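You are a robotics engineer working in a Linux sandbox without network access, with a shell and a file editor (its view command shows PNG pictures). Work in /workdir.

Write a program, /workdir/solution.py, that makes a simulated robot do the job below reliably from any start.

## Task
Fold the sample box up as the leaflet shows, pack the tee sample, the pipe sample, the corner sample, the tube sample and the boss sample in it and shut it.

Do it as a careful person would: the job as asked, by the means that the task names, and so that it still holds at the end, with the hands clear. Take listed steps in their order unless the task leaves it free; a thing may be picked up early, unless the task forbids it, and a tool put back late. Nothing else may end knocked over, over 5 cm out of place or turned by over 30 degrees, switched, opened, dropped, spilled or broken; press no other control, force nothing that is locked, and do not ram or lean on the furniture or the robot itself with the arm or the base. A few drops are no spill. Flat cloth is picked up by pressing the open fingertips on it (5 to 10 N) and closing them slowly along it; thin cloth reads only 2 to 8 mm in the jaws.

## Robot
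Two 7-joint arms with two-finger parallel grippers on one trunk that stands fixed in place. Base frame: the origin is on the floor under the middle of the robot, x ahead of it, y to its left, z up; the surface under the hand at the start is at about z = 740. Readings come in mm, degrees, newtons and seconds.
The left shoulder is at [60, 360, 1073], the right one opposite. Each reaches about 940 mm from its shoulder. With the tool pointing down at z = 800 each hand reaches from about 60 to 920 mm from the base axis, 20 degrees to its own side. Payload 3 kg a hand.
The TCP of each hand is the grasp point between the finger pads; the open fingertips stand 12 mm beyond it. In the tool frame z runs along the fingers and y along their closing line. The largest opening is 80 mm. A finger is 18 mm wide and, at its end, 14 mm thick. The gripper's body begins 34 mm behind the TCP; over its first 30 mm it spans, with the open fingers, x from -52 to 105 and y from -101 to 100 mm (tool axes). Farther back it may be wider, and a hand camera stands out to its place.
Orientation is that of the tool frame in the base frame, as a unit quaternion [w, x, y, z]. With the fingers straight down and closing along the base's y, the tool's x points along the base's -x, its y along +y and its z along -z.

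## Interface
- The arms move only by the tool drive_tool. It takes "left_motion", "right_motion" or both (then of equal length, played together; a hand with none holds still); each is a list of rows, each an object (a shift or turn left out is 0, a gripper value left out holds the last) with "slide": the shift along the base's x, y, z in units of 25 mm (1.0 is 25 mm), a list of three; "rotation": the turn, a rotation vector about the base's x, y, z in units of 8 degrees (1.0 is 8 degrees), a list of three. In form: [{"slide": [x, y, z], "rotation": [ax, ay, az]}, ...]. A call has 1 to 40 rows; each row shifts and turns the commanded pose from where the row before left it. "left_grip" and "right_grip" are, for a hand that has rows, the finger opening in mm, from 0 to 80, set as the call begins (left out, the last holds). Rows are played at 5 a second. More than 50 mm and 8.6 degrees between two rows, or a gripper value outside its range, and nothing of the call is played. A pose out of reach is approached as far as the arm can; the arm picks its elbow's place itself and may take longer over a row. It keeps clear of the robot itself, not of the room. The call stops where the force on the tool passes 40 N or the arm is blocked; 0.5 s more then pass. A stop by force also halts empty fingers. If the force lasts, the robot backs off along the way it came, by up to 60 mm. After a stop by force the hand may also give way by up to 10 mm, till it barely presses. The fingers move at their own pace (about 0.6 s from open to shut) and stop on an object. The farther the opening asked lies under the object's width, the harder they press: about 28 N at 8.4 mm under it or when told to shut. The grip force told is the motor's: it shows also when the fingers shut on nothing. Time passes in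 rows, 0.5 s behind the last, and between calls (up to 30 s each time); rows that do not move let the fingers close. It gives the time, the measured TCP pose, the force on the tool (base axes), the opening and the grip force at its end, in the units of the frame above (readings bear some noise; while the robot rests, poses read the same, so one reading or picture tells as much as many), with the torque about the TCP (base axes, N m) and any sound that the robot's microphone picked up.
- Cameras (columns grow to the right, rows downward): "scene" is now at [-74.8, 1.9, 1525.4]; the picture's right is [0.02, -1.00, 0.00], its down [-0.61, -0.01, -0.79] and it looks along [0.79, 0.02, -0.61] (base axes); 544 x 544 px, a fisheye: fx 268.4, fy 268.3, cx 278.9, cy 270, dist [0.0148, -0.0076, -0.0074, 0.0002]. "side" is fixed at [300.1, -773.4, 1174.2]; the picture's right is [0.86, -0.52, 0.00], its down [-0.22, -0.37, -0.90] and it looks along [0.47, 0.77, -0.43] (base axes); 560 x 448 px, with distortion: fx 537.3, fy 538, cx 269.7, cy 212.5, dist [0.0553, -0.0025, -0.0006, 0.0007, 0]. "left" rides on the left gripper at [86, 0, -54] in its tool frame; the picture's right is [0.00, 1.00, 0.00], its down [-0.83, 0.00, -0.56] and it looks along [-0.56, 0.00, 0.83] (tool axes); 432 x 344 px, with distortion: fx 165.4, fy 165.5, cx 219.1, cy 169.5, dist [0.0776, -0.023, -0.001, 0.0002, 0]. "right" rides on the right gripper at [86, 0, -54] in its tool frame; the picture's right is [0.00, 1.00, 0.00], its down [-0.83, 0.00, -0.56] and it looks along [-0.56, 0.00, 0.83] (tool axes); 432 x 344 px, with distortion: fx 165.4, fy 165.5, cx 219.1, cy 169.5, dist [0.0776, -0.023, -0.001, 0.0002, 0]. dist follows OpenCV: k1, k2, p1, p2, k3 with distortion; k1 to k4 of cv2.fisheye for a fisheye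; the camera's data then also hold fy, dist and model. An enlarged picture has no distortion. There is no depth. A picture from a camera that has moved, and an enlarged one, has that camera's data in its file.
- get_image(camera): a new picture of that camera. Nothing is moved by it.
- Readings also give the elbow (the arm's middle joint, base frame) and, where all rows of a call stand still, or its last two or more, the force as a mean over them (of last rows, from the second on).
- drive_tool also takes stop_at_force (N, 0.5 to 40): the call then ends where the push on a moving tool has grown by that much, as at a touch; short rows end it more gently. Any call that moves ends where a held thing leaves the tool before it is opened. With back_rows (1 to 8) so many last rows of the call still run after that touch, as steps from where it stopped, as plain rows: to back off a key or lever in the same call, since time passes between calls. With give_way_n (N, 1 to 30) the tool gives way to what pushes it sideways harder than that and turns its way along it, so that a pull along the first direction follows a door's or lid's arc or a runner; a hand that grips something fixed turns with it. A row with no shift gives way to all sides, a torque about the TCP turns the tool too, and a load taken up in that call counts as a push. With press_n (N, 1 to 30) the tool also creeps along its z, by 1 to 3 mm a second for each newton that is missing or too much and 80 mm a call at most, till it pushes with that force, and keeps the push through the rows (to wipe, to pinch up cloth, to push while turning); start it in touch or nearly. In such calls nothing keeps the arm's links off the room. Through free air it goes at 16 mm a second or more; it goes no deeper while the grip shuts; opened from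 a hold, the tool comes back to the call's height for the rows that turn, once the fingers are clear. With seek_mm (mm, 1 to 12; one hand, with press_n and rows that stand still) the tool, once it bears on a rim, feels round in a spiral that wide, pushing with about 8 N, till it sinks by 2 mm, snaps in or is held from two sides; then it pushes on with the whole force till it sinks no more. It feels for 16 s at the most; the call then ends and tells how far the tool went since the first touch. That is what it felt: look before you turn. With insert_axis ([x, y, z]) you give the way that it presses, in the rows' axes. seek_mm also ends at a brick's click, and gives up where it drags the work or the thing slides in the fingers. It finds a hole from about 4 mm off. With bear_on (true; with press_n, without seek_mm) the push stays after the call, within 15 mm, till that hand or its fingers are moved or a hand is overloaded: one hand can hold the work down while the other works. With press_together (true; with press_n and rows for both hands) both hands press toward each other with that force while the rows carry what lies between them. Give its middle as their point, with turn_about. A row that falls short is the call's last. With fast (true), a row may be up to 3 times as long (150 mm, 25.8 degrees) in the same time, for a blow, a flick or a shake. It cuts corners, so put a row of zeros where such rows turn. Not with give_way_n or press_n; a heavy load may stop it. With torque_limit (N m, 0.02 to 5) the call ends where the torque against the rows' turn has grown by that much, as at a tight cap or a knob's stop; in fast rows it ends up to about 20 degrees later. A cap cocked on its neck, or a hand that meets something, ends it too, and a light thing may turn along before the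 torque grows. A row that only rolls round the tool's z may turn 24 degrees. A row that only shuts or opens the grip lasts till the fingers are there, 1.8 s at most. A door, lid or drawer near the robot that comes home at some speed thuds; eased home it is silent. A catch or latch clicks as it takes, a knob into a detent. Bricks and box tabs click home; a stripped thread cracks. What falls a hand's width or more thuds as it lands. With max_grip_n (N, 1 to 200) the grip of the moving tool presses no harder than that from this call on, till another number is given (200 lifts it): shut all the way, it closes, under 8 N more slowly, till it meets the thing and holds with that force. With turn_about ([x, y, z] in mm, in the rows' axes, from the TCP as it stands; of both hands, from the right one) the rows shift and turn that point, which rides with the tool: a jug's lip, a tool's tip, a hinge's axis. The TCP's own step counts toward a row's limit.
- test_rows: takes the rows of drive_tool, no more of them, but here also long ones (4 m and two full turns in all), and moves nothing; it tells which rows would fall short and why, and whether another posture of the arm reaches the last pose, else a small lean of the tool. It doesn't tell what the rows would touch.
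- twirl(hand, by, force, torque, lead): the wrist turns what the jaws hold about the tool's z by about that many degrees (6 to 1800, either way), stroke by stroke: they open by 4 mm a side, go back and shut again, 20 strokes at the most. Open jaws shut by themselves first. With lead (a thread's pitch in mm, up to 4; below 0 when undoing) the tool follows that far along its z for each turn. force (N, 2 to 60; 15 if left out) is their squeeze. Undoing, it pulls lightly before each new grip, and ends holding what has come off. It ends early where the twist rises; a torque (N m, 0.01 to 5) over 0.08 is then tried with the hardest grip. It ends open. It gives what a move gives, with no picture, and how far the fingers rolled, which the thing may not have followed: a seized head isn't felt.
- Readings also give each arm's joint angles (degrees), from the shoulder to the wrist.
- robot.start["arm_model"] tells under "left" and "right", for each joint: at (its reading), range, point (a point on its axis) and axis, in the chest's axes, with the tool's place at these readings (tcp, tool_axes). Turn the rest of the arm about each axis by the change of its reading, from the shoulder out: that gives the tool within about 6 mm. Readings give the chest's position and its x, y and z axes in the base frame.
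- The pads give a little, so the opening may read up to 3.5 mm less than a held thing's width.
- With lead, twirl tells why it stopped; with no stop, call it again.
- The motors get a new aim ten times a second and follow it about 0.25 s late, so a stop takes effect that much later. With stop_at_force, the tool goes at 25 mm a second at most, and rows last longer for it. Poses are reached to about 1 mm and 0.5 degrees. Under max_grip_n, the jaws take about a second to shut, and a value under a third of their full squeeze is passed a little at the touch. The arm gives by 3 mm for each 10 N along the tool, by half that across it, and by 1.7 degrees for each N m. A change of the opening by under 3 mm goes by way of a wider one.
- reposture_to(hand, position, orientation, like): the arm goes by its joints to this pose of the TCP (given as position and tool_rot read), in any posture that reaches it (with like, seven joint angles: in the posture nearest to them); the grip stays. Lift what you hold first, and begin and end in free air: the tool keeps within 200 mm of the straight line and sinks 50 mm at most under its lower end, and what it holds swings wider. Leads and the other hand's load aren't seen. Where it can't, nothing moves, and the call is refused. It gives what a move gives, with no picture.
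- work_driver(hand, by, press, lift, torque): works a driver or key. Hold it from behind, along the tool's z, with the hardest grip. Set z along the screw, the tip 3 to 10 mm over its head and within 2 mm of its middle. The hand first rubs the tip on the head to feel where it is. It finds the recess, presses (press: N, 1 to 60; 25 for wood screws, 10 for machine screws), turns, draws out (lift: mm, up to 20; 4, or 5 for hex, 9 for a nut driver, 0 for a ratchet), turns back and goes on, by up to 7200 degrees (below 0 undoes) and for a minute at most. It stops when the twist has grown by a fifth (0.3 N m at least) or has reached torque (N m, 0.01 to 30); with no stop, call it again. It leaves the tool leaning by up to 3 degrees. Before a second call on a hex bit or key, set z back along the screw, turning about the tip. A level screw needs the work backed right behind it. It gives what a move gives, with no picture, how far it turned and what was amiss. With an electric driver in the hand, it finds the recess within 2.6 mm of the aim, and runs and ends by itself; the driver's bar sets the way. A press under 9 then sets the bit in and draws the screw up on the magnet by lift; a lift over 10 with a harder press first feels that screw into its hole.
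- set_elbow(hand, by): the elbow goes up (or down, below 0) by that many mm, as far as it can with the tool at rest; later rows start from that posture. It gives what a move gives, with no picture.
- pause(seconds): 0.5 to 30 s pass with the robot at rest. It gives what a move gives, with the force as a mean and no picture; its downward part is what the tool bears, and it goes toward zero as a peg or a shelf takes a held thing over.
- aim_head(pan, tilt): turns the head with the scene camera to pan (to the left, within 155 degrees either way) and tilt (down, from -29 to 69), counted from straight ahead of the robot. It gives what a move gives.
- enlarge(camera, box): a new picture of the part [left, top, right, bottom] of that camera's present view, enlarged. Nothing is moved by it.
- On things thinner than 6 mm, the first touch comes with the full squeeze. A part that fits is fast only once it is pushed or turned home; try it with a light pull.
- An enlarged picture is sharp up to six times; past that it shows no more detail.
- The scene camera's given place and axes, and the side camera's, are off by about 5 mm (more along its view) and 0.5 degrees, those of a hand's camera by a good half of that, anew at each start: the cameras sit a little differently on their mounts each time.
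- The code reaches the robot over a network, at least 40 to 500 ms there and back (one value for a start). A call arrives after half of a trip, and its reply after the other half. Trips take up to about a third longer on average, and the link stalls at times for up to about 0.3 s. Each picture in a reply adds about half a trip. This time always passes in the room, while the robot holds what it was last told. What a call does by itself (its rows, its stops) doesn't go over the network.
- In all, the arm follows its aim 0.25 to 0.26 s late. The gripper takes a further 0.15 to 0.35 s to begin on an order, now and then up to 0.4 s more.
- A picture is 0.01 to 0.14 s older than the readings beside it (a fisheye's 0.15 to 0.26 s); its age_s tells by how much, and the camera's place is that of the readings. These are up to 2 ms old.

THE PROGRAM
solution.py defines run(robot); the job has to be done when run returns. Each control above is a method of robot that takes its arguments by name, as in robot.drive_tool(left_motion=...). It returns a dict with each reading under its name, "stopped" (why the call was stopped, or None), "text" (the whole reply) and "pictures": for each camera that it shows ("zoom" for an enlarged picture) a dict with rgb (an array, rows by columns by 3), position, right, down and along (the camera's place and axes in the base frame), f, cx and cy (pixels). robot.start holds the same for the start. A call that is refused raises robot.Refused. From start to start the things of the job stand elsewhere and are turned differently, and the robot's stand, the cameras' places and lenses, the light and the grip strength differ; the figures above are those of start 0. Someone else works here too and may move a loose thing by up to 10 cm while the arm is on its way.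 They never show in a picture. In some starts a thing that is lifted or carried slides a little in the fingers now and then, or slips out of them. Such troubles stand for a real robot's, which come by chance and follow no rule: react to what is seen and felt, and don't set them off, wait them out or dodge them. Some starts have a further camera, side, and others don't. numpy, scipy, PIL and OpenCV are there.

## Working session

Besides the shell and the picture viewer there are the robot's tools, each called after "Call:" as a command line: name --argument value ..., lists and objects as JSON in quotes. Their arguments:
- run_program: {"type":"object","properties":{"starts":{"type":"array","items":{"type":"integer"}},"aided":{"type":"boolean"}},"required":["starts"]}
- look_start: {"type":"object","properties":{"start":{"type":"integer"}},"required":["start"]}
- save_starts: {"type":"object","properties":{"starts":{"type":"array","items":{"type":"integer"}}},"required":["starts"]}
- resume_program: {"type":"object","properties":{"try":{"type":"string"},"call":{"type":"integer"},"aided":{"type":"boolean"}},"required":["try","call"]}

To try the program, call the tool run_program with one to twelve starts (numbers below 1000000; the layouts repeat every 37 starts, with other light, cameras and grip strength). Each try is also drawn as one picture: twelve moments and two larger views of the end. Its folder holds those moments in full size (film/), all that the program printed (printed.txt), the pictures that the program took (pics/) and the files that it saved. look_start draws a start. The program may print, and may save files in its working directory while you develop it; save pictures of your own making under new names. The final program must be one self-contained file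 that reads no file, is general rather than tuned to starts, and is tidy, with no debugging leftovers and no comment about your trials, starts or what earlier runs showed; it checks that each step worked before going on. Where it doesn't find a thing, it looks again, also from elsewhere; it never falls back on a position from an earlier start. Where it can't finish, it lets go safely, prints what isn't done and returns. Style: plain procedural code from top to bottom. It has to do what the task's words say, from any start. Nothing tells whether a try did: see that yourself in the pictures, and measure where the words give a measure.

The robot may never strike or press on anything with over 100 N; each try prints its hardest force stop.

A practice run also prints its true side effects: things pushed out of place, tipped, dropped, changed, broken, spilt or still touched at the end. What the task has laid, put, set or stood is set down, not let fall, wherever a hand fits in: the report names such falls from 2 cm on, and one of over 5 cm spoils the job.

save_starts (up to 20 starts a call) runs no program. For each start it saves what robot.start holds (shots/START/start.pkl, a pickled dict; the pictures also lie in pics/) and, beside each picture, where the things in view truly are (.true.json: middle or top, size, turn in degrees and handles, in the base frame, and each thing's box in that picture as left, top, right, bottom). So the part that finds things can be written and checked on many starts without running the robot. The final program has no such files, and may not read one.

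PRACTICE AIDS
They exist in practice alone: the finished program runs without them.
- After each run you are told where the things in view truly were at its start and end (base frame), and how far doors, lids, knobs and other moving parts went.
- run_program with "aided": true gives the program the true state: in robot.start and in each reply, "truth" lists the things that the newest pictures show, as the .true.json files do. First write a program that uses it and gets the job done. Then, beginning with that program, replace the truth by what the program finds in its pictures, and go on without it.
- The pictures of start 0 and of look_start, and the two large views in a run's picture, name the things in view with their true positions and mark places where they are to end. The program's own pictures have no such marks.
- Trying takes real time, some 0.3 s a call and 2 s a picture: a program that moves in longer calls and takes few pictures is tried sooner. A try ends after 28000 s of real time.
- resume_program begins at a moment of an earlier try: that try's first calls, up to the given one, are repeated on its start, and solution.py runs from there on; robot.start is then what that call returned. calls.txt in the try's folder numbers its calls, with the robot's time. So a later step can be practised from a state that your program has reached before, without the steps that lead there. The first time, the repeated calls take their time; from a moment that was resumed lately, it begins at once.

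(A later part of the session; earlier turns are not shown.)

```bash
cd /workdir && cat dev/lib.py && cat dev/steps.py
```

```text
import numpy as np, cv2, pickle
from scipy.spatial.transform import Rotation as Rot
from PIL import Image
np.set_printoptions(precision=1,suppress=True,linewidth=200)
class S: pass
class Abort(Exception): pass
DOWN=np.diag([1.,-1,-1])
HEADING_MID={'left':110.,'right':240.}
def rot(p):
    return Rot.from_rotvec([-p[5],p[4],0],degrees=True).as_matrix()@Rot.from_euler('z',p[3],degrees=True).as_matrix()@DOWN
def tcp(p):
    R=rot(p); return np.array(p[:3])-12*R[:,2],R
def measured(h,near=None):
    q=S.r[h+'_tool_rot']; R=Rot.from_quat([q[1],q[2],q[3],q[0]]).as_matrix()
    up=-R[:,2]; s=np.hypot(*up[:2]); l=up[:2]*np.degrees(np.arctan2(s,up[2]))/max(s,1e-9)
    x=Rot.from_rotvec([l[1],-l[0],0],degrees=True).apply(R[:,0]); hd=np.degrees(np.arctan2(x[1],x[0]))
    near=S.cmd[h][3] if near is None else near
    return np.array([*(np.array(S.r[h+'_position'])+12*R[:,2]),near+(hd-near+180)%360-180,*l])
class Counted:
    def __init__(s,r): s.r=r; s.start=r.start; s.Refused=r.Refused
    def __getattr__(s,k):
        def f(**kw):
            S.calls+=1; return getattr(s.r,k)(**kw)
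        return f
def stages(*fs):
    names=[f.__name__ for f in fs]; i=0
    if RESUME:
        i=names.index(RESUME['stage']); S.calls+=RESUME['calls']; S.box=np.array(RESUME['box']); S.edge=RESUME['edge']; S.cmd={h:np.array(v) for h,v in RESUME['cmd'].items()}
        S.T=RESUME['T']; S.samples=[np.array(v['centre'][:2]) for k,v in S.T.items()]
    for f in fs[i:]:
        print('##',f.__name__,S.calls)
        pickle.dump(dict(stage=f.__name__,calls=S.calls,box=S.box.tolist(),edge=getattr(S,'edge',0),cmd={h:v.tolist() for h,v in S.cmd.items()},T={k:v for k,v in S.T.items() if k.endswith(' sample')}),open(f'at_{f.__name__}.pkl','wb'))
        f()
def init(robot):
    S.calls=0; robot=Counted(robot)
    S.robot=robot; S.r=robot.start; S.n=0; S.T={}
    S.cmd={h:measured(h,HEADING_MID[h]) for h in ('left','right')}
    S.pics=dict(robot.start.get('pictures') or {})
    note_truth(robot.start)
    if 'side' not in S.pics:
        r=robot.get_image(camera='side'); S.pics['side']=r['pictures']['side']; note_truth(r)
def things(r):
    t=r.get('truth') or []
    return t.get('things',t) if isinstance(t,dict) else t
def note_truth(r):
    for x in things(r): S.T[x['name'].replace('sample box ','')]=x
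    if 'sample box' in S.T:
        b=S.T['sample box']; S.box=np.array([b['centre'][0],b['centre'][1],(b['yaw'])%360-180.])
def turn(v,deg):
    c,s=np.cos(np.radians(deg)),np.sin(np.radians(deg)); return np.array([c*v[0]-s*v[1],s*v[0]+c*v[1]])
def B(x,y,z,hd=180,lx=0,ly=0):
    a=S.box[2]
    return np.array([*(S.box[:2]+turn((x,y),a)),740+z,hd+a,*turn((lx,ly),a)])
def toB(p): return np.array([*turn(np.array(p[:2])-S.box[:2],-S.box[2]),p[2]-740])
def vecB(f): return np.array([*turn(f,-S.box[2]),f[2]])
def nsteps(a,b,mm,deg):
    d=b-a
    ang=np.linalg.norm(d[3:])
    return max(1,int(np.ceil(max((np.linalg.norm(d[:3])+.21*np.hypot(*d[4:]))/mm,ang/deg)-1e-6)))
def go(left=None,right=None,mm=40,deg=8,lg=None,rg=None,hold=0,soft=False,**kw):
    paths={h:(p if isinstance(p,list) else [p]) for h,p in (('left',left),('right',right)) if p is not None}
    for h in paths:
        if np.linalg.norm(S.r[h+'_force'])<2.5 and np.linalg.norm((measured(h)-S.cmd[h])[:3])>3.5 and S.r[h+'_finger_force']>=0: S.cmd[h]=measured(h)
    n=max(len(p) for p in paths.values())
    rows={h:[] for h in paths}; cur={h:S.cmd[h] for h in paths}
    for i in range(n):
        nxt={h:paths[h][min(i,len(paths[h])-1)] for h in paths}
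        k=max(nsteps(cur[h],nxt[h],mm,deg) for h in paths)
        for h in paths:
            ts=[j/k for j in range(k+1)]
            if i==n-1 and max(np.linalg.norm((nxt[g]-cur[g])[:3]) for g in paths)/k>10: ts=ts[:-1]+[1-.45/k,1-.18/k,1-.05/k,1]
            q=[tcp(cur[h]+(nxt[h]-cur[h])*t) for t in ts]
            rows[h]+=[{'slide':((b[0]-a[0])/25).tolist(),'rotation':(Rot.from_matrix(b[1]@a[1].T).as_rotvec(degrees=True)/8).tolist()} for a,b in zip(q,q[1:])]
        cur=nxt
    for h in paths: rows[h]+=[{'slide':[0,0,0]}]*hold
    N=len(rows[h])
    for i in range(0,N,40):
        args={h+'_motion':rows[h][i:i+40] for h in paths}
        if lg is not None: args['left_grip']=lg
        if rg is not None: args['right_grip']=rg
        S.r=S.robot.drive_tool(**args,**kw)
        extra=[l for l in S.r['text'].split('\n') if not l.startswith(('t:','left_','right_','chest','head','stopped','stops so')) and 'joints allow' not in l]
        if extra: print('  text:',' | '.join(extra)[:400])
        if 'out of reach' in S.r['text']: raise Abort('reach')
        if S.r['stopped']: break
    for h in paths:
        S.cmd[h]=cur[h]
        if S.r['stopped'] or 'press_n' in kw: S.cmd[h]=measured(h)
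    if S.r['stopped']:
        print('  stopped:',S.r['stopped'][:90])
        for h in S.cmd:
            if h not in paths and np.linalg.norm(S.r[h+'_force'])<10 and np.linalg.norm((measured(h)-S.cmd[h])[:3])>5: S.cmd[h]=measured(h)
        if not soft: raise Abort('stopped')
    return S.r
def M(h,path,grip=None,**kw):
    return go(**{h:path,h[0]+'g':grip},**kw)
def up(h,z=90,grip=None,**kw):
    p=S.cmd[h].copy(); p[2]=740+z; M(h,p,grip,**kw)
def rep(tag='',hs='lr'):
    s=f"{tag} t={S.r['t']:.0f}"
    for h in [x for x in ('left','right') if x[0] in hs]:
        m=measured(h)
        s+=f" | {h[0]} {toB(m)} F {vecB(S.r[h+'_force'])} e {vecB((m-S.cmd[h])[:3])} w {S.r[h+'_gripper_width']}"
    print(s)
def project(pic,X):
    X=np.atleast_2d(X)-pic['position']; x=X@pic['right']; y=X@pic['down']; z=X@pic['along']
    d=pic.get('dist'); 
    if pic.get('model')=='fisheye':
        r=np.hypot(x,y); t=np.arctan2(r,z); td=t*(1+d[0]*t**2+d[1]*t**4+d[2]*t**6+d[3]*t**8); a=x*td/np.maximum(r,1e-9); b=y*td/np.maximum(r,1e-9)
    else:
        a=x/z; b=y/z
        if d is not None:
            r2=a*a+b*b; k=1+d[0]*r2+d[1]*r2**2+d[4]*r2**3
            a,b=a*k+2*d[2]*a*b+d[3]*(r2+2*a*a),b*k+d[2]*(r2+2*b*b)+2*d[3]*a*b
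    return np.column_stack([pic['f']*a+pic['cx'],pic.get('fy',pic['f'])*b+pic['cy']])
def zoom(cam,pts,name=None):
    uv=project(S.pics[cam],np.array(pts))
    h,w={'side':(448,560),'scene':(544,544)}[cam]
    box=[int(max(0,uv[:,0].min())),int(max(0,uv[:,1].min())),int(min(w,uv[:,0].max())),int(min(h,uv[:,1].max()))]
    r=S.robot.enlarge(camera=cam,box=box)
    if 'heard' in r['text']: print('  zoom text:',r['text'][-100:])
    if name: Image.fromarray(r['pictures']['zoom']['rgb']).save(name+'.png')
    return r
def look(tag,cam='side',lim=(-130,130,-190,190,0,130),update=False,at=None):
    S.n+=1
    if at is not None and at[1]<-100: lim=(-130,130,-340,0,0,130)
    r=zoom(cam,[B(u,v,z)[:3] for u in lim[:2] for v in lim[2:4] for z in lim[4:]],f'v{S.n:02d}_{tag}')
    t=things(r)
    print(f'  [{S.n} {tag}]',' '.join(f"{''.join(w[0] for w in x['name'].split()[2:])}={x['now']:.0f}" for x in sorted(t,key=lambda x:x['name']) if abs(x.get('now',0))>1),*[f"box {toB(x['centre'])} yaw {x['yaw']%360-180-S.box[2]:.0f} tilt {x['tilt']}" for x in t if x['name']=='sample box'])
    if update: note_truth(r)
    return r
_log=[]
def print(*a):
    _log.append(' '.join(str(x) for x in a))
    open('log.txt','w').write('\n'.join(_log)+'\n')
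def run(robot):
    init(robot)
    try: main()
    except Abort as e: print('ABORT',e); look('abort')
sin=lambda a: np.sin(np.radians(a))
cos=lambda a: np.cos(np.radians(a))
def test(h,path):
    cur=S.cmd[h]; rows=[]
    for p in path:
        k=int(np.ceil(abs(p[3]-cur[3])/90+1e-6)); q=[tcp(cur+(p-cur)*j/k) for j in range(k+1)]; cur=p
        rows+=[{'slide':((b[0]-a[0])/25).tolist(),'rotation':(Rot.from_matrix(b[1]@a[1].T).as_rotvec(degrees=True)/8).tolist()} for a,b in zip(q,q[1:])]
    return S.robot.test_rows(**{h+'_motion':rows})
EDGES={(706, -92): 490, (530, -255): 352, (638, -89): 400, (625, -304): 400, (579, -86): 400, (588, -163): 400, (601, -142): 397, (716, -190): 508, (617, -108): 460, (546, -191): 397, (580, -180): 352, (663, -128): 499, (548, -118): 412, (682, -104): 493, (587, -118): 442, (663, -192): 454, (683, -81): 454, (707, -117): 502, (605, -190): 394, (682, -243): 454, (580, -202): 406, (646, -227): 400, (687, -266): 442, (644, -185): 397, (630, -190): 442, (675, -276): 493, (644, -242): 343, (655, -172): 493, (553, -264): 364, (620, -215): 400, (667, -138): 352, (551, -154): 415, (544, -64): 403, (671, -164): 403, (615, -236): 397, (640, -252): 394, (698, -105): 493}
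def low(lx,ly,hd):
    "how far the lowest corner of the shut fingertips lies under their middle"
    a,b=turn((lx,ly),-hd)
    return 7*abs(sin(a))+12*abs(sin(b))
def hover(h,x,y,hd,lx,ly,grip=0,z0=3):
    z=z0+.3+low(lx,ly,hd)
    M(h,[B(x,y,90,hd,lx,ly)],grip)
    M(h,[B(x,y,z+3,hd,lx,ly)],hold=1)
def bear(h,force=24):
    p=S.cmd[h].copy(); p[2]-=5
    M(h,p,mm=1); p=p.copy(); p[2]-=force/2.2-2
    M(h,p,mm=2,hold=2); rep('hold',h[0])
def press(h,x,y,hd,lx,ly,force=24,grip=0,z0=3):
    hover(h,x,y,hd,lx,ly,grip,z0); bear(h,force)
def pushing(th,L,d,beta,w=9,lead=0):
    "tip middle (out, up from the hinge) of a finger leaning out by beta that holds a panel at th"
    t=np.array([cos(th),sin(th)]); n=np.array([sin(th),-cos(th)]); a=np.array([sin(beta),cos(beta)]); e=np.array([-cos(beta),sin(beta)])
    if th+beta<90: return L*t+1.5*n-d*a-(w-lead)*e
    c=(L-d)*t+(1.5-lead)*n
    return c-w*e+n*max(0,2*w*(n@e))
FLAT=[(-93,93,-328,191),(-143,143,-138,138),(-130,130,-278,-139)]
def gap(pose,rects):
    d=1e9
    for s in S.samples:
        x,y=turn(s-pose[:2],-pose[2])
        d=min(d,*[np.hypot(max(a-x,0,x-b),max(c-y,0,y-e)) for a,b,c,e in rects])
    return d
def reach(pose,x,y): return np.linalg.norm(pose[:2]+turn((x,y),pose[2])-(60,360))
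def setup():
    S.edge=min(EDGES.items(),key=lambda kv:np.hypot(*(S.box[:2]-kv[0])))[1]
    S.samples=[np.array(v['centre'][:2]) for k,v in S.T.items() if k.endswith(' sample')]
    print('edge',S.edge,'box',S.box,len(S.samples))
def drag(force=12):
    h='right'
    for _ in range(6):
        a=S.box.copy(); dx=S.edge+113*abs(cos(a[2]))-14*abs(sin(a[2]))-a[0]
        if dx>-6: return
        def score(w): return min(52,*[gap(p+(q-p)*t,FLAT) for p,q in zip([a]+w,w) for t in np.linspace(.2,1,9)])
        ways=[[a+[dx*f,-k,0],a+[dx,-k,0]] for k in range(0,200,10) for f in (1,.5,0)]
        way=max(ways,key=lambda w:round(score(w)/3)); print('  way',way,round(score(way)))
        hover(h,0,-10,180-a[2],0,0)
        M(h,S.cmd[h],hold=5,press_n=force,soft=True)
        M(h,[S.cmd[h]+[*(w-a)[:2]*1.08,0,0,0,0] for w in way],mm=4,press_n=force,soft=True); up(h,60,hold=1); S.cmd[h]=measured(h); print('drag',state(True))
def work_pose():
    best=None
    for yaw in (0,5,10):
        for x in range(max(S.edge+62,455),S.edge+114,8):
            for y in range(-120,-400,-4):
                p=np.array([x,y,yaw],float)
                if gap(p,FLAT)>=54: break
            c=max(0,reach(p,67,43)-770)*5+abs(x-S.edge-110)*.2+yaw
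            if best is None or c<best[0]: best=c,p
    return best[1]
def hold_base(s):
    if s>0: hover('left',-38,30,180,-9,12)
    else: hover('right',38,-25,min(360,380-S.box[2]),9,-12)
def hook_fold(h,hinge,out,L,hd,a0,d0,end,side=0,holder=None,dwell=25):
    "hinge: point on the crease; out: direction of the flat panel; side: lean along the crease"
    o=turn((1,0),out); t=turn((0,1),out)
    def P(u,z,beta): return B(*(hinge+u*o),1.5+z,hd,*(beta*o+side*t))
    def A(th,lead=1.5,back=0):
        beta=np.interp(th,[70,140],[18,32]); u,z=pushing(th,L,np.interp(th,[30,60] if a0 else [0,30],[d0,11]),beta,9,lead)
        return P(u+back,z,beta)
    p=A(a0,0,10); p[2]=785
    M(h,[p,A(a0,0,10)],0,hold=1)
    if holder: bear(holder,28)
    M(h,[A(a0,0)]+[A(t) for t in range(a0+4,91,5)],mm=8); rep('90')
    M(h,[A(t) for t in list(range(95,end,5))+[end]],mm=14,hold=dwell); rep('over'); look('over',at=hinge)
    M(h,[A(t,0) for t in range(end,89,-10)]+[A(80,0,10),P(40,80,12)],mm=15)
def park(h):
    k=1 if h=='left' else -1
    p=S.cmd[h].copy(); p[2]=840; M(h,[p,np.array([S.box[0],S.box[1]+k*330,900,180-k*90,0,0])])
def friction_lift(hinge,out,L,hd,side):
    h='right'; o=turn((1,0),out); t=turn((0,1),out); lw=7*abs(sin(side))
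    def Q(u,z): return B(*(hinge+(u+12.5)*o),z+lw,hd,*(side*t))
    M(h,[Q(L+7,100),Q(L+4,3.5)],0,hold=1)
    M(h,Q(L+4,3.5),hold=8,press_n=4,soft=True); rep('table',h[0]); z=toB(measured(h))[2]-lw
    S.cmd[h]=Q(L+4,z)
    bear('left',30)
    M(h,[Q(L-4,z)],mm=1,press_n=4,hold=1); rep('push'); S.cmd[h]=Q(L-4,-2)
    F=vecB(S.r['right_force'])[:2]@o; k=4+np.clip((10-F)/2.2,0,4)
    def A(a): return Q(L*cos(a)+1.5*sin(a)-np.interp(a,[16,44],[k,3]),L*sin(a)-1)
    M(h,[Q(L-k,-2)]*2+[A(t) for t in (6,13,20,26,32,38,44,50,55)],mm=10); rep('lift')
    M(h,[Q(L+6,45),Q(L+8,70)],hold=1); look('stage1',at=hinge); S.cmd[h]=measured(h)
def carry(h,G,goal,lift=1):
    a=S.box.copy(); goal=np.array(goal,float); path=[]
    for k in np.linspace(0,1,12)[1:]:
        S.box=a+(goal-a)*k; path.append(B(G[0],G[1],G[2]+lift*(k<1),*G[3:]))
    M(h,path,mm=15,deg=4,hold=2); rep('moved',h[0])
def move_blank(s,goal,y=-55):
    h='right'
    M(h,[B(s*96,y,100,270),B(s*96,y,32,270)],60,mm=25)
    M(h,B(s*94,y,32,270),0,hold=5); rep('pinched','r')
    carry(h,(s*94,y,32,270),goal)
    M(h,B(s*94,y,32,270),40,hold=3); up(h,100); print(state(True))
def twist_ear(h,s,e,end=155,a0=0):
    def Q(a,z=34,r=49):
        hd=90*e+s*e*a
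        return B(s*92+r*cos(hd),e*78.2+r*sin(hd),z,hd+{(1,-1):360,(-1,-1):180,(1,1):0,(-1,1):0}[s,e])
    M(h,[Q(a0,100)],50); M(h,Q(a0),mm=25)
    M(h,Q(a0),0,hold=4); w=S.r[h+'_gripper_width']
    M(h,[Q(a) for a in list(range(a0+5,end,5))+[end]],hold=25)
    M(h,[Q(a) for a in range(end-10,92,-10)]+[Q(92)])
    M(h,Q(92),30,hold=3); up(h,100); print('ear',w,state(True))
def state(update=False):
    r=zoom('side',[B(u,v,z)[:3] for u in (-140,140) for v in (-250,150) for z in (0,60)])
    t={x['name'].replace('sample box ',''):x for x in things(r)}
    b=t.get('sample box')
    s=' '.join(f"{''.join(w[0] for w in k.split())}={x['now']:.0f}" for k,x in sorted(t.items()) if abs(x.get('now',0))>1)
    if b: s+=f" box {toB(b['centre'])[:2]} {(b['yaw']-S.box[2])%360-180:.0f}"
    if update: note_truth(r)
    return s
def tilted(p,a,y0=-81.5):
    "box-frame pose p=(x,y,z,hd,lx,ly) with the front end raised by a about the line y=y0"
    y,z=turn((p[1]-y0,p[2]),a)
    return B(p[0],y0+y,z,p[3],p[4],p[5]-a)
G=(92,-46,33,270,0,-18)
def front_wall():
    M('right',[B(95,G[1],100,*G[3:]),B(95,*G[1:])],50,mm=25)
    M('right',B(*G),0,hold=4); rep('pinched','r')
    M('right',tilted(G,10),mm=4,deg=2,hold=1)
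    def A(th,tilt=0,lead=1.5,x=50,beta=20,grip=0,d=14):
        hy,hz=turn((163,1.5),tilt); u,z=pushing(th,110,d,beta,12.5+grip/2,lead)
        return B(x,hy-81.5+u,hz+z,180,0,beta)
    p=A(10,10,-18); p[2]=840
    M('left',[p,A(10,10,-18)],0,hold=1)
    M('left',[A(t,10,3) for t in (10,13,16,20,25,30)],mm=5); rep('under'); look('under')
    go(left=[A(30+(10-t)*1.5,t,3) for t in (8,6,4,2,0,0)],right=[tilted(G,t) for t in (8,6,4,2,0)]+[B(G[0],G[1],G[2]-4,*G[3:])],mm=8); rep('down')
    M('left',[A(t,x=np.interp(t,[50,80],[50,10])) for t in range(50,91,5)],mm=10,hold=15); rep('90'); look('90')
    M('left',[A(t,0,0,10) for t in range(80,44,-10)]+[A(45,0,-15,10)],mm=15,hold=1)
def roll_over():
    W=52; x=0
    def A(th,lead=1.5):
        u,z=pushing(th,107,12,8,12.5+W/2,lead); return B(x,81.5+u,1.5+z,180,0,8)
    def C(ps):
        beta=np.interp(ps,[130,180],[8,0]); a=(ps+90)/2; u,z=pushing(ps,49.2,12,beta,6.25,1.5)
        return B(x,81.5+6.7*cos(a)+u+(W/2+6.25)*cos(beta),52.6+6.7*sin(a)+z-(W/2+6.25)*sin(beta),180,0,beta)
    def D(a):
        r=np.interp(a,[0,60],[36,40]); return B(x,75-r*cos(a)-1.5*sin(a)+W/2,53.5-r*sin(a),180)
    print(state(True))
    p=A(45,-15); q=p.copy(); q[:2]+=turn((0,10),S.box[2])
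    M('left',q,mm=15); M('left',p,W,hold=3)
    M('left',[A(t) for t in range(45,91,5)],mm=12); rep('90')
    M('left',[C(t) for t in range(95,176,5)],mm=10); rep('180')
    M('left',[D(a) for a in range(5,61,5)],mm=5,hold=1); rep('arc'); look('arc')
    M('left',[B(x,78,15,180)]*2,0,mm=1.5,hold=3); rep('shut'); look('shut')
    M('left',B(x,78,4,180),mm=1.5,hold=3); rep('home'); look('home')
    M('left',B(x,78,16,180),24,mm=4,hold=3); print(state(True))
    M('right',S.cmd['right'],30,hold=3); M('right',[B(92,-60,100,*G[3:]),B(0,-340,130,270,0,-18)]); print(state(True))
def move_tray(goal):
    G=(0,78.5,22,180,0,0)
    M('left',B(*G),24); M('left',B(*G),0,hold=4); rep('front','l')
    carry('left',G,goal); M('left',B(*G),24,hold=3); up('left',100); print(state(True))
def sides():
    setup(); drag()
    hold_base(-1); M('left',B(-160,120,120,180,-12,8)); hook_fold('left',np.array([-91.5,5]),180,51.5,180,0,22,148,-8,'right'); park('left'); up('right',100); print(state(True))
    p=work_pose(); print('work pose',p,reach(p,67,43)); move_blank(-1,p)
    M('right',B(170,-60,120,270))
    hold_base(1); friction_lift(np.array([91.5,10]),0,51.5,270,-14); hook_fold('right',np.array([91.5,-5]),0,51.5,180,20,7,148,-8); park('left'); print(state(True))
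def ears():
    M('right',B(0,-120,110,270))
    press('left',0,170,90,0,8,force=20)
    twist_ear('right',1,-1)
    twist_ear('right',-1,-1)
    up('left',120)
    press('right',0,-180,270,0,-15,force=20)
    twist_ear('left',1,1)
    twist_ear('left',-1,1)
    up('right',120); M('left',B(0,220,140,180))
def shift():
    g=S.box*[1,1,0]+[0,130,0]; g[0]=S.edge+110
    while gap(g,[(-93,93,-328,110)])<60: g[1]-=3
    move_tray(g)
def pack():
    h='left'; side=1
    for name,slot,opening,width in (('corner',(48,30),30,5),('tee',(-48,30),30,5),('boss',(0,30),40,16),('tube',(-32,-30),55,30),('pipe',(30,-30),66,42)):
        t=S.T[name+' sample']; c=np.array(t['centre'][:2]); yaw=t['yaw'] if name!='pipe' else 90
        hd=(yaw-20)%180+20; off=np.zeros(2)
        if name=='corner':
            off=turn((0,13.5),yaw); side=1 if abs((hd-yaw+180)%360-180)<90 else -1
        if name in('corner','tee'): slot=(slot[0]*side,slot[1])
        p=np.array([*(c+off),752,hd,0,0]); q=p+[0,0,80,0,0,0]
        M(h,q,opening); M(h,p,mm=20); M(h,p,0,hold=4); M(h,q,mm=20,hold=3); w=S.r['left_gripper_width']
        d=turn(off,90-hd)
        M(h,B(slot[0]+d[0],slot[1]+d[1],92,90)); M(h,B(slot[0]+d[0],slot[1]+d[1],19,90),mm=20)
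        M(h,B(slot[0]+d[0],slot[1]+d[1],14.5,90),mm=2,hold=2); rep(f'{name} {w} set','l')
        M(h,S.cmd[h],S.r['left_gripper_width']+9,hold=3); up(h,92)
    look('packed')
def to_middle():
    M('left',B(0,78.5,100,180),24); move_tray((S.edge+100,60,0))
def flap():
    hover('left',0,-185,90,0,5)
    friction_lift(np.array([0,-285.6]),270,42.9,180,0); hook_fold('right',np.array([0,-285.6]),270,42.9,270,20,7,172); up('left',100); print(state(True))
def far_wing():
    M('right',B(170,-260,120,270)); hover('left',-38,-205,180,-12,0)
    friction_lift(np.array([86.8,-210]),0,43.2,270,-14); hook_fold('right',np.array([86.8,-215]),0,43.2,180,20,7,162,0); park('left'); print(state(True))
def near_wing():
    M('right',B(60,-205,120,270)); hover('right',30,-205,360,12,0); M('left',B(-160,-100,120,180,-12,0))
    hook_fold('left',np.array([-86.8,-205]),180,43.2,180,0,22,162,0,'right'); park('left'); up('right',100); print(state(True))
LID=(-130,130,-300,100,0,220)
def raise_lid():
    def Q(a):
        y,z=turn((150,22),a); return B(86.8,-81.5-y,1.5+z,270,0,a-10)
    p=Q(0); p[2]=840
    M('right',p,36); M('right',Q(0),mm=20); M('right',Q(0),0,hold=4); rep('wing','r')
    M('right',[Q(a) for a in range(5,46,5)],mm=15,hold=10); rep('45','r'); look('45',lim=LID)
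    M('right',[Q(a) for a in range(40,19,-5)],mm=15)
    M('right',Q(20),30,hold=3); up('right',170); print(state(True))
def shut():
    def A(th,lead=1.5,d=16):
        beta=np.interp(th,[20,90],[20,30]); u,z=pushing(th,205.5,d,beta,9,lead)
        return B(0,-81.5-u,1.5+z,270,0,-beta)
    def C(th,lead=1.5):
        beta=np.interp(th,[90,170],[30,5]); u,z=pushing(th,154.5,16,beta,9,lead)
        return B(0,-81.5-u,52.6+z,270,0,-beta)
    p=A(10,-18); q=p.copy(); q[2]=900
    M('right',[q,p],0,hold=1)
    M('right',[A(t,2) for t in range(10,61,5)],mm=20); rep('60','r'); look('60',lim=LID)
    M('right',[A(t,2) for t in range(65,91,5)],mm=20); rep('90','r'); look('90',lim=LID)
    for a,b in ((95,110),(115,130),(135,150),(152,162),(164,170),(172,176),(178,182)):
        M('right',[C(t) for t in np.linspace(a,b,4)],mm=12); rep(f'{b}','r'); look(f'{b}',lim=LID)
    S.r=S.robot.pause(seconds=5); print(S.r['text'][-80:])
    M('right',S.cmd['right']+[0,0,15,0,0,0],mm=3); up('right',200); look('free',lim=LID)
    S.r=S.robot.pause(seconds=20); look('later',lim=LID)
```

View /workdir/pics/s.png

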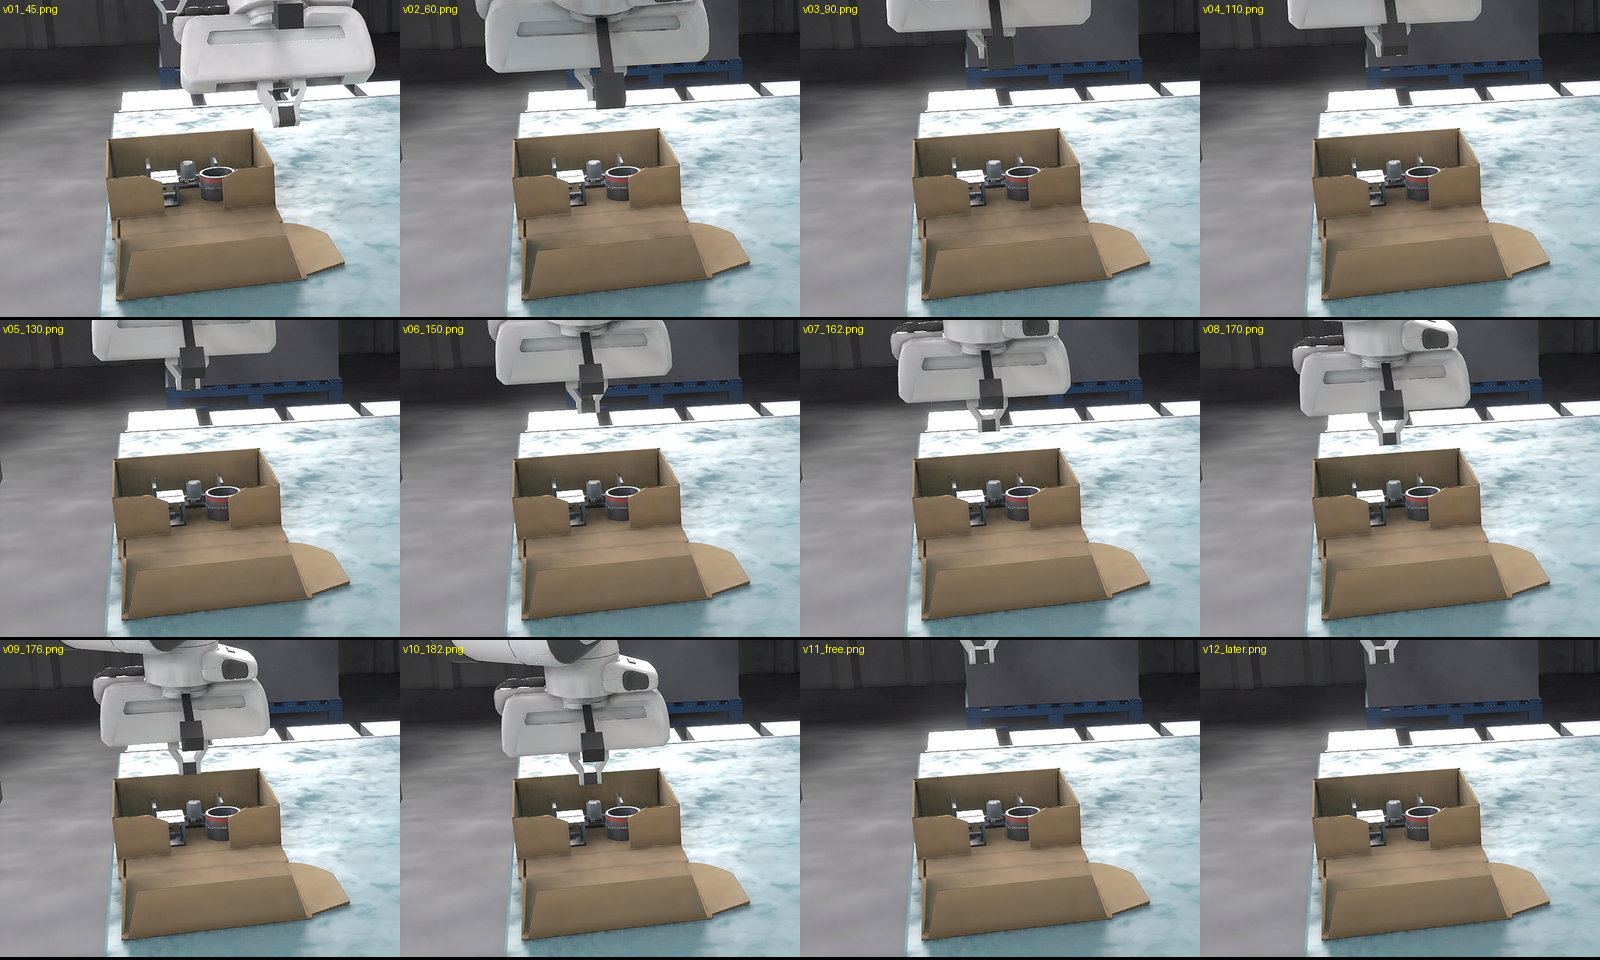

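```bash
cd /workdir && tail -40 runs/036_start10/log.txt | cut -c1-220; ls runs/037_start10 runs/037_start10/film; tail -15 runs/037_start10/calls.txt | cut -c1-200
```

```text
fw=90 iw=99 lbe=90 lfe=90 ls=91 rfe=90 rs=89 wt=80 box [ 1. -1.] 0
## pack 129
corner 3.8 set t=359 | l [32.4 30.7 15.2] F [-0.5 -0.2 -0.5] e [-2.1  0.7  0.7] w 3.8
tee 4.7 set t=381 | l [-48.9  29.6  14.6] F [-0.3 -0.2 -1.1] e [-0.9 -0.4  0.1] w 4.7
boss 17.3 set t=403 | l [-0.4 29.2 16.1] F [-0.2 -0.2 -0.1] e [-0.4 -0.8  1.6] w 17.3
tube 29.5 set t=424 | l [-32.3 -29.7  15.7] F [ 0.1  0.1 -1.6] e [-0.3  0.3  1.2] w 29.5
pipe 41.3 set t=445 | l [ 29.8 -30.   16.4] F [-1.  -0.1  1.4] e [-0.2  0.   1.9] w 41.3
  [9 packed] fw=90 iw=99 lbe=90 lfe=90 ls=91 rbe=90 rs=89 wt=80 box [0. 0. 1.] yaw 0 tilt 0
## to_middle 175
front t=456 | l [-0.9 77.  24.2] F [0.6 0.1 1.1] e [-0.9 -1.5  2.2] w 9.4
moved t=460 | l [-0.7 78.4 24.2] F [1.9 1.  1.6] e [-0.7 -0.1  2.2] w 9.4
fw=90 iw=100 lbe=90 lfe=90 ls=91 rbe=90 rfe=90 rs=89 wt=80 box [0. 0.] 1
## flap 182
table t=477 | r [   0.8 -343.3    0.2] F [-1.2 -0.8  3.4] e [0. 0. 0.] w 0.0
hold t=482 | l [  -0.4 -186.3    3.2] F [-7.6  8.  24.3] e [-0.4 -1.3 13. ] w 0.2
push t=484 | l [  -0.4 -186.3    3.2] F [-6.5  8.  23.8] e [-0.4 -1.3 13. ] w 0.2 | r [   0.3 -341.6    0.2] F [ -0.2 -14.4   4.1] e [0. 0. 0.] w 0.0
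lift t=487 | l [   0.3 -185.5    4. ] F [-8.3 15.4 25.6] e [ 0.3 -0.5 13.7] w 0.2 | r [   0.2 -328.5   32.2] F [  3.4 -21.3  -5.3] e [ 0.2 -7.6 -1.9] w 0.0
  [10 stage1] lbe=90 ls=91 lf=18 rbe=90 rs=89 box [ 1. -0.  1.] yaw 0 tilt 0
90 t=498 | l [   0.2 -185.9    3.4] F [-5.4  8.4 23. ] e [ 0.2 -0.9 13.2] w 0.2 | r [   0.3 -295.1   30.3] F [-0.1 -3.9  1.4] e [ 0.3 -0.6  0.2] w 0.0
over t=508 | l [   0.3 -186.     3.4] F [-4.7  8.7 23.1] e [ 0.3 -1.  13.2] w 0.2 | r [   1.7 -263.2    9.9] F [ 0.7 -4.7  5.3] e [ 1.7 -0.6  1.5] w 0.0
  [11 over] lbe=90 ls=91 lf=172 rbe=90 rs=89 box [ 1. -0.  1.] yaw 0 tilt 0
lbe=90 ls=91 lf=102 rbe=90 rs=89 box [ 1. -0.] 0
## far_wing 200
table t=528 | r [ 149.3 -209.9    2.5] F [ 0.4 -2.3  3.3] e [0. 0. 0.] w 0.0
hold t=532 | l [ -39.  -206.     4.3] F [-4.3 11.7 26.1] e [-1.  -1.  13.2] w 0.2
push t=534 | l [ -39.  -206.1    4.3] F [-4.5 10.8 24.7] e [-1.  -1.1 13.2] w 0.2 | r [ 141.8 -209.4    2.6] F [ 3.1 -0.8  4. ] e [0. 0. 0.] w 0.0
lift t=537 | l [ -39.1 -206.5    4.5] F [-4.9  9.7 25.3] e [-1.1 -1.5 13.4] w 0.2 | r [ 124.7 -210.1   36.5] F [ 5.2 -1.4 -1.2] e [ 2.4 -0.1  0.4] w 0.0
  [12 stage1] lbe=90 llw=23 ls=91 lf=102 rbe=90 rs=89 box [-0. -1.  1.] yaw 0 tilt 0
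90 t=548 | l [ -39.  -206.7    4.5] F [-4.8  8.1 23.6] e [-1.  -1.7 13.4] w 0.2 | r [  98.2 -214.9   31.3] F [ 4.7 -1.4  0.2] e [2.4 0.1 1. ] w 0.0
over t=557 | l [ -38.9 -206.9    4.5] F [-3.4  6.7 24.7] e [-0.9 -1.9 13.4] w 0.2 | r [  67.8 -214.9   14.1] F [-0.2 -1.5  9.5] e [2.6 0.1 3.3] w 0.0
  [13 over] lbe=90 llw=149 ls=91 lf=102 rbe=90 rs=89 box [-0. -1.  1.] yaw 0 tilt 0
lbe=90 llw=87 ls=91 lf=102 rbe=90 wt=80 box [-0. -1.] 0
## near_wing 218
hold t=586 | r [  30.2 -205.5    4.4] F [-9.6 -7.7 35.1] e [ 0.2 -0.5 12.4] w 0.0
90 t=591 | l [ -97.9 -203.6   29.4] F [-3.9 -0.5 -1. ] e [-2.2  1.4 -0.9] w 0.2 | r [  31.  -205.1    4.4] F [-7.1 -5.7 35.2] e [ 1.  -0.1 12.4] w 0.0
over t=600 | l [ -66.2 -204.1   12.6] F [-3.6  1.4  5.5] e [-1.   0.9  1.8] w 0.2 | r [  31.4 -205.1    4.4] F [-6.8 -5.3 33.2] e [ 1.4 -0.1 12.4] w 0.0
  [14 over] lbe=90 llw=87 ls=91 lf=102 rbe=90 rlw=160 rs=89 box [ 1. -0.  2.] yaw 0 tilt 0
lbe=90 llw=87 ls=91 lf=102 rbe=90 rlw=94 rs=89 box [ 1. -0.] 0
## end 232
  [15 end] lbe=90 llw=87 ls=91 lf=102 rbe=90 rlw=94 rs=89 box [0. 0. 1.] yaw 0 tilt 0
runs/037_start10:
at_end.pkl
at_shut.pkl
calls.txt
film
film.png
log.txt
pics
printed.txt
solution.py
v01_45.png
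v02_60.png
v03_90.png
v04_110.png
v05_130.png
v06_150.png
v07_162.png
v08_170.png
v09_176.png
v10_182.png
v11_free.png
v12_later.png

runs/037_start10/film:
00_0s.png
01_26s.png
02_65s.png
03_90s.png
04_123s.png
05_159s.png
06_215s.png
07_272s.png
08_343s.png
09_429s.png
10_562s.png
11_686s.png
253 645.7 s enlarge
254 647.5 s drive_tool
255 647.8 s enlarge
256 649.6 s drive_tool
257 649.9 s enlarge
258 651.7 s drive_tool
259 652.0 s enlarge
260 653.9 s drive_tool
261 654.1 s enlarge
262 660.2 s pause
263 661.9 s drive_tool
264 664.1 s drive_tool
265 664.4 s enlarge
266 685.5 s pause
267 685.8 s enlarge
```

```bash
cd /workdir && ls runs/037_start10/pics | tail -30; cat runs/037_start10/printed.txt | head -20; diff <(cut -d' ' -f1,2,4 runs/036_start10/calls.txt | head -232) <(cut -d' ' -f1,2,4 runs/037_start10/calls.txt | head -232) | head -20
```

```text
277_zoom.json
277_zoom.png
278_side.json
278_side.png
283_zoom.json
283_zoom.png
287_zoom.json
287_zoom.png
291_zoom.json
291_zoom.png
293_zoom.json
293_zoom.png
295_zoom.json
295_zoom.png
297_zoom.json
297_zoom.png
299_zoom.json
299_zoom.png
301_zoom.json
301_zoom.png
303_zoom.json
303_zoom.png
305_zoom.json
305_zoom.png
307_zoom.json
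307_zoom.png
312_zoom.json
312_zoom.png
314_zoom.json
314_zoom.png
3,232c3,232
< 3 7.0 drive_tool
< 4 14.4 drive_tool
< 5 16.4 drive_tool
< 6 16.6 enlarge
< 7 18.4 drive_tool
< 8 20.6 drive_tool
< 9 22.5 drive_tool
< 10 24.0 drive_tool
< 11 26.0 drive_tool
< 12 26.2 enlarge
< 13 31.9 drive_tool
< 14 34.1 drive_tool
< 15 37.7 drive_tool
< 16 40.5 drive_tool
< 17 42.2 drive_tool
< 18 44.6 drive_tool
< 19 49.4 drive_tool
< 20 57.5 drive_tool
< 21 57.8 enlarge
```

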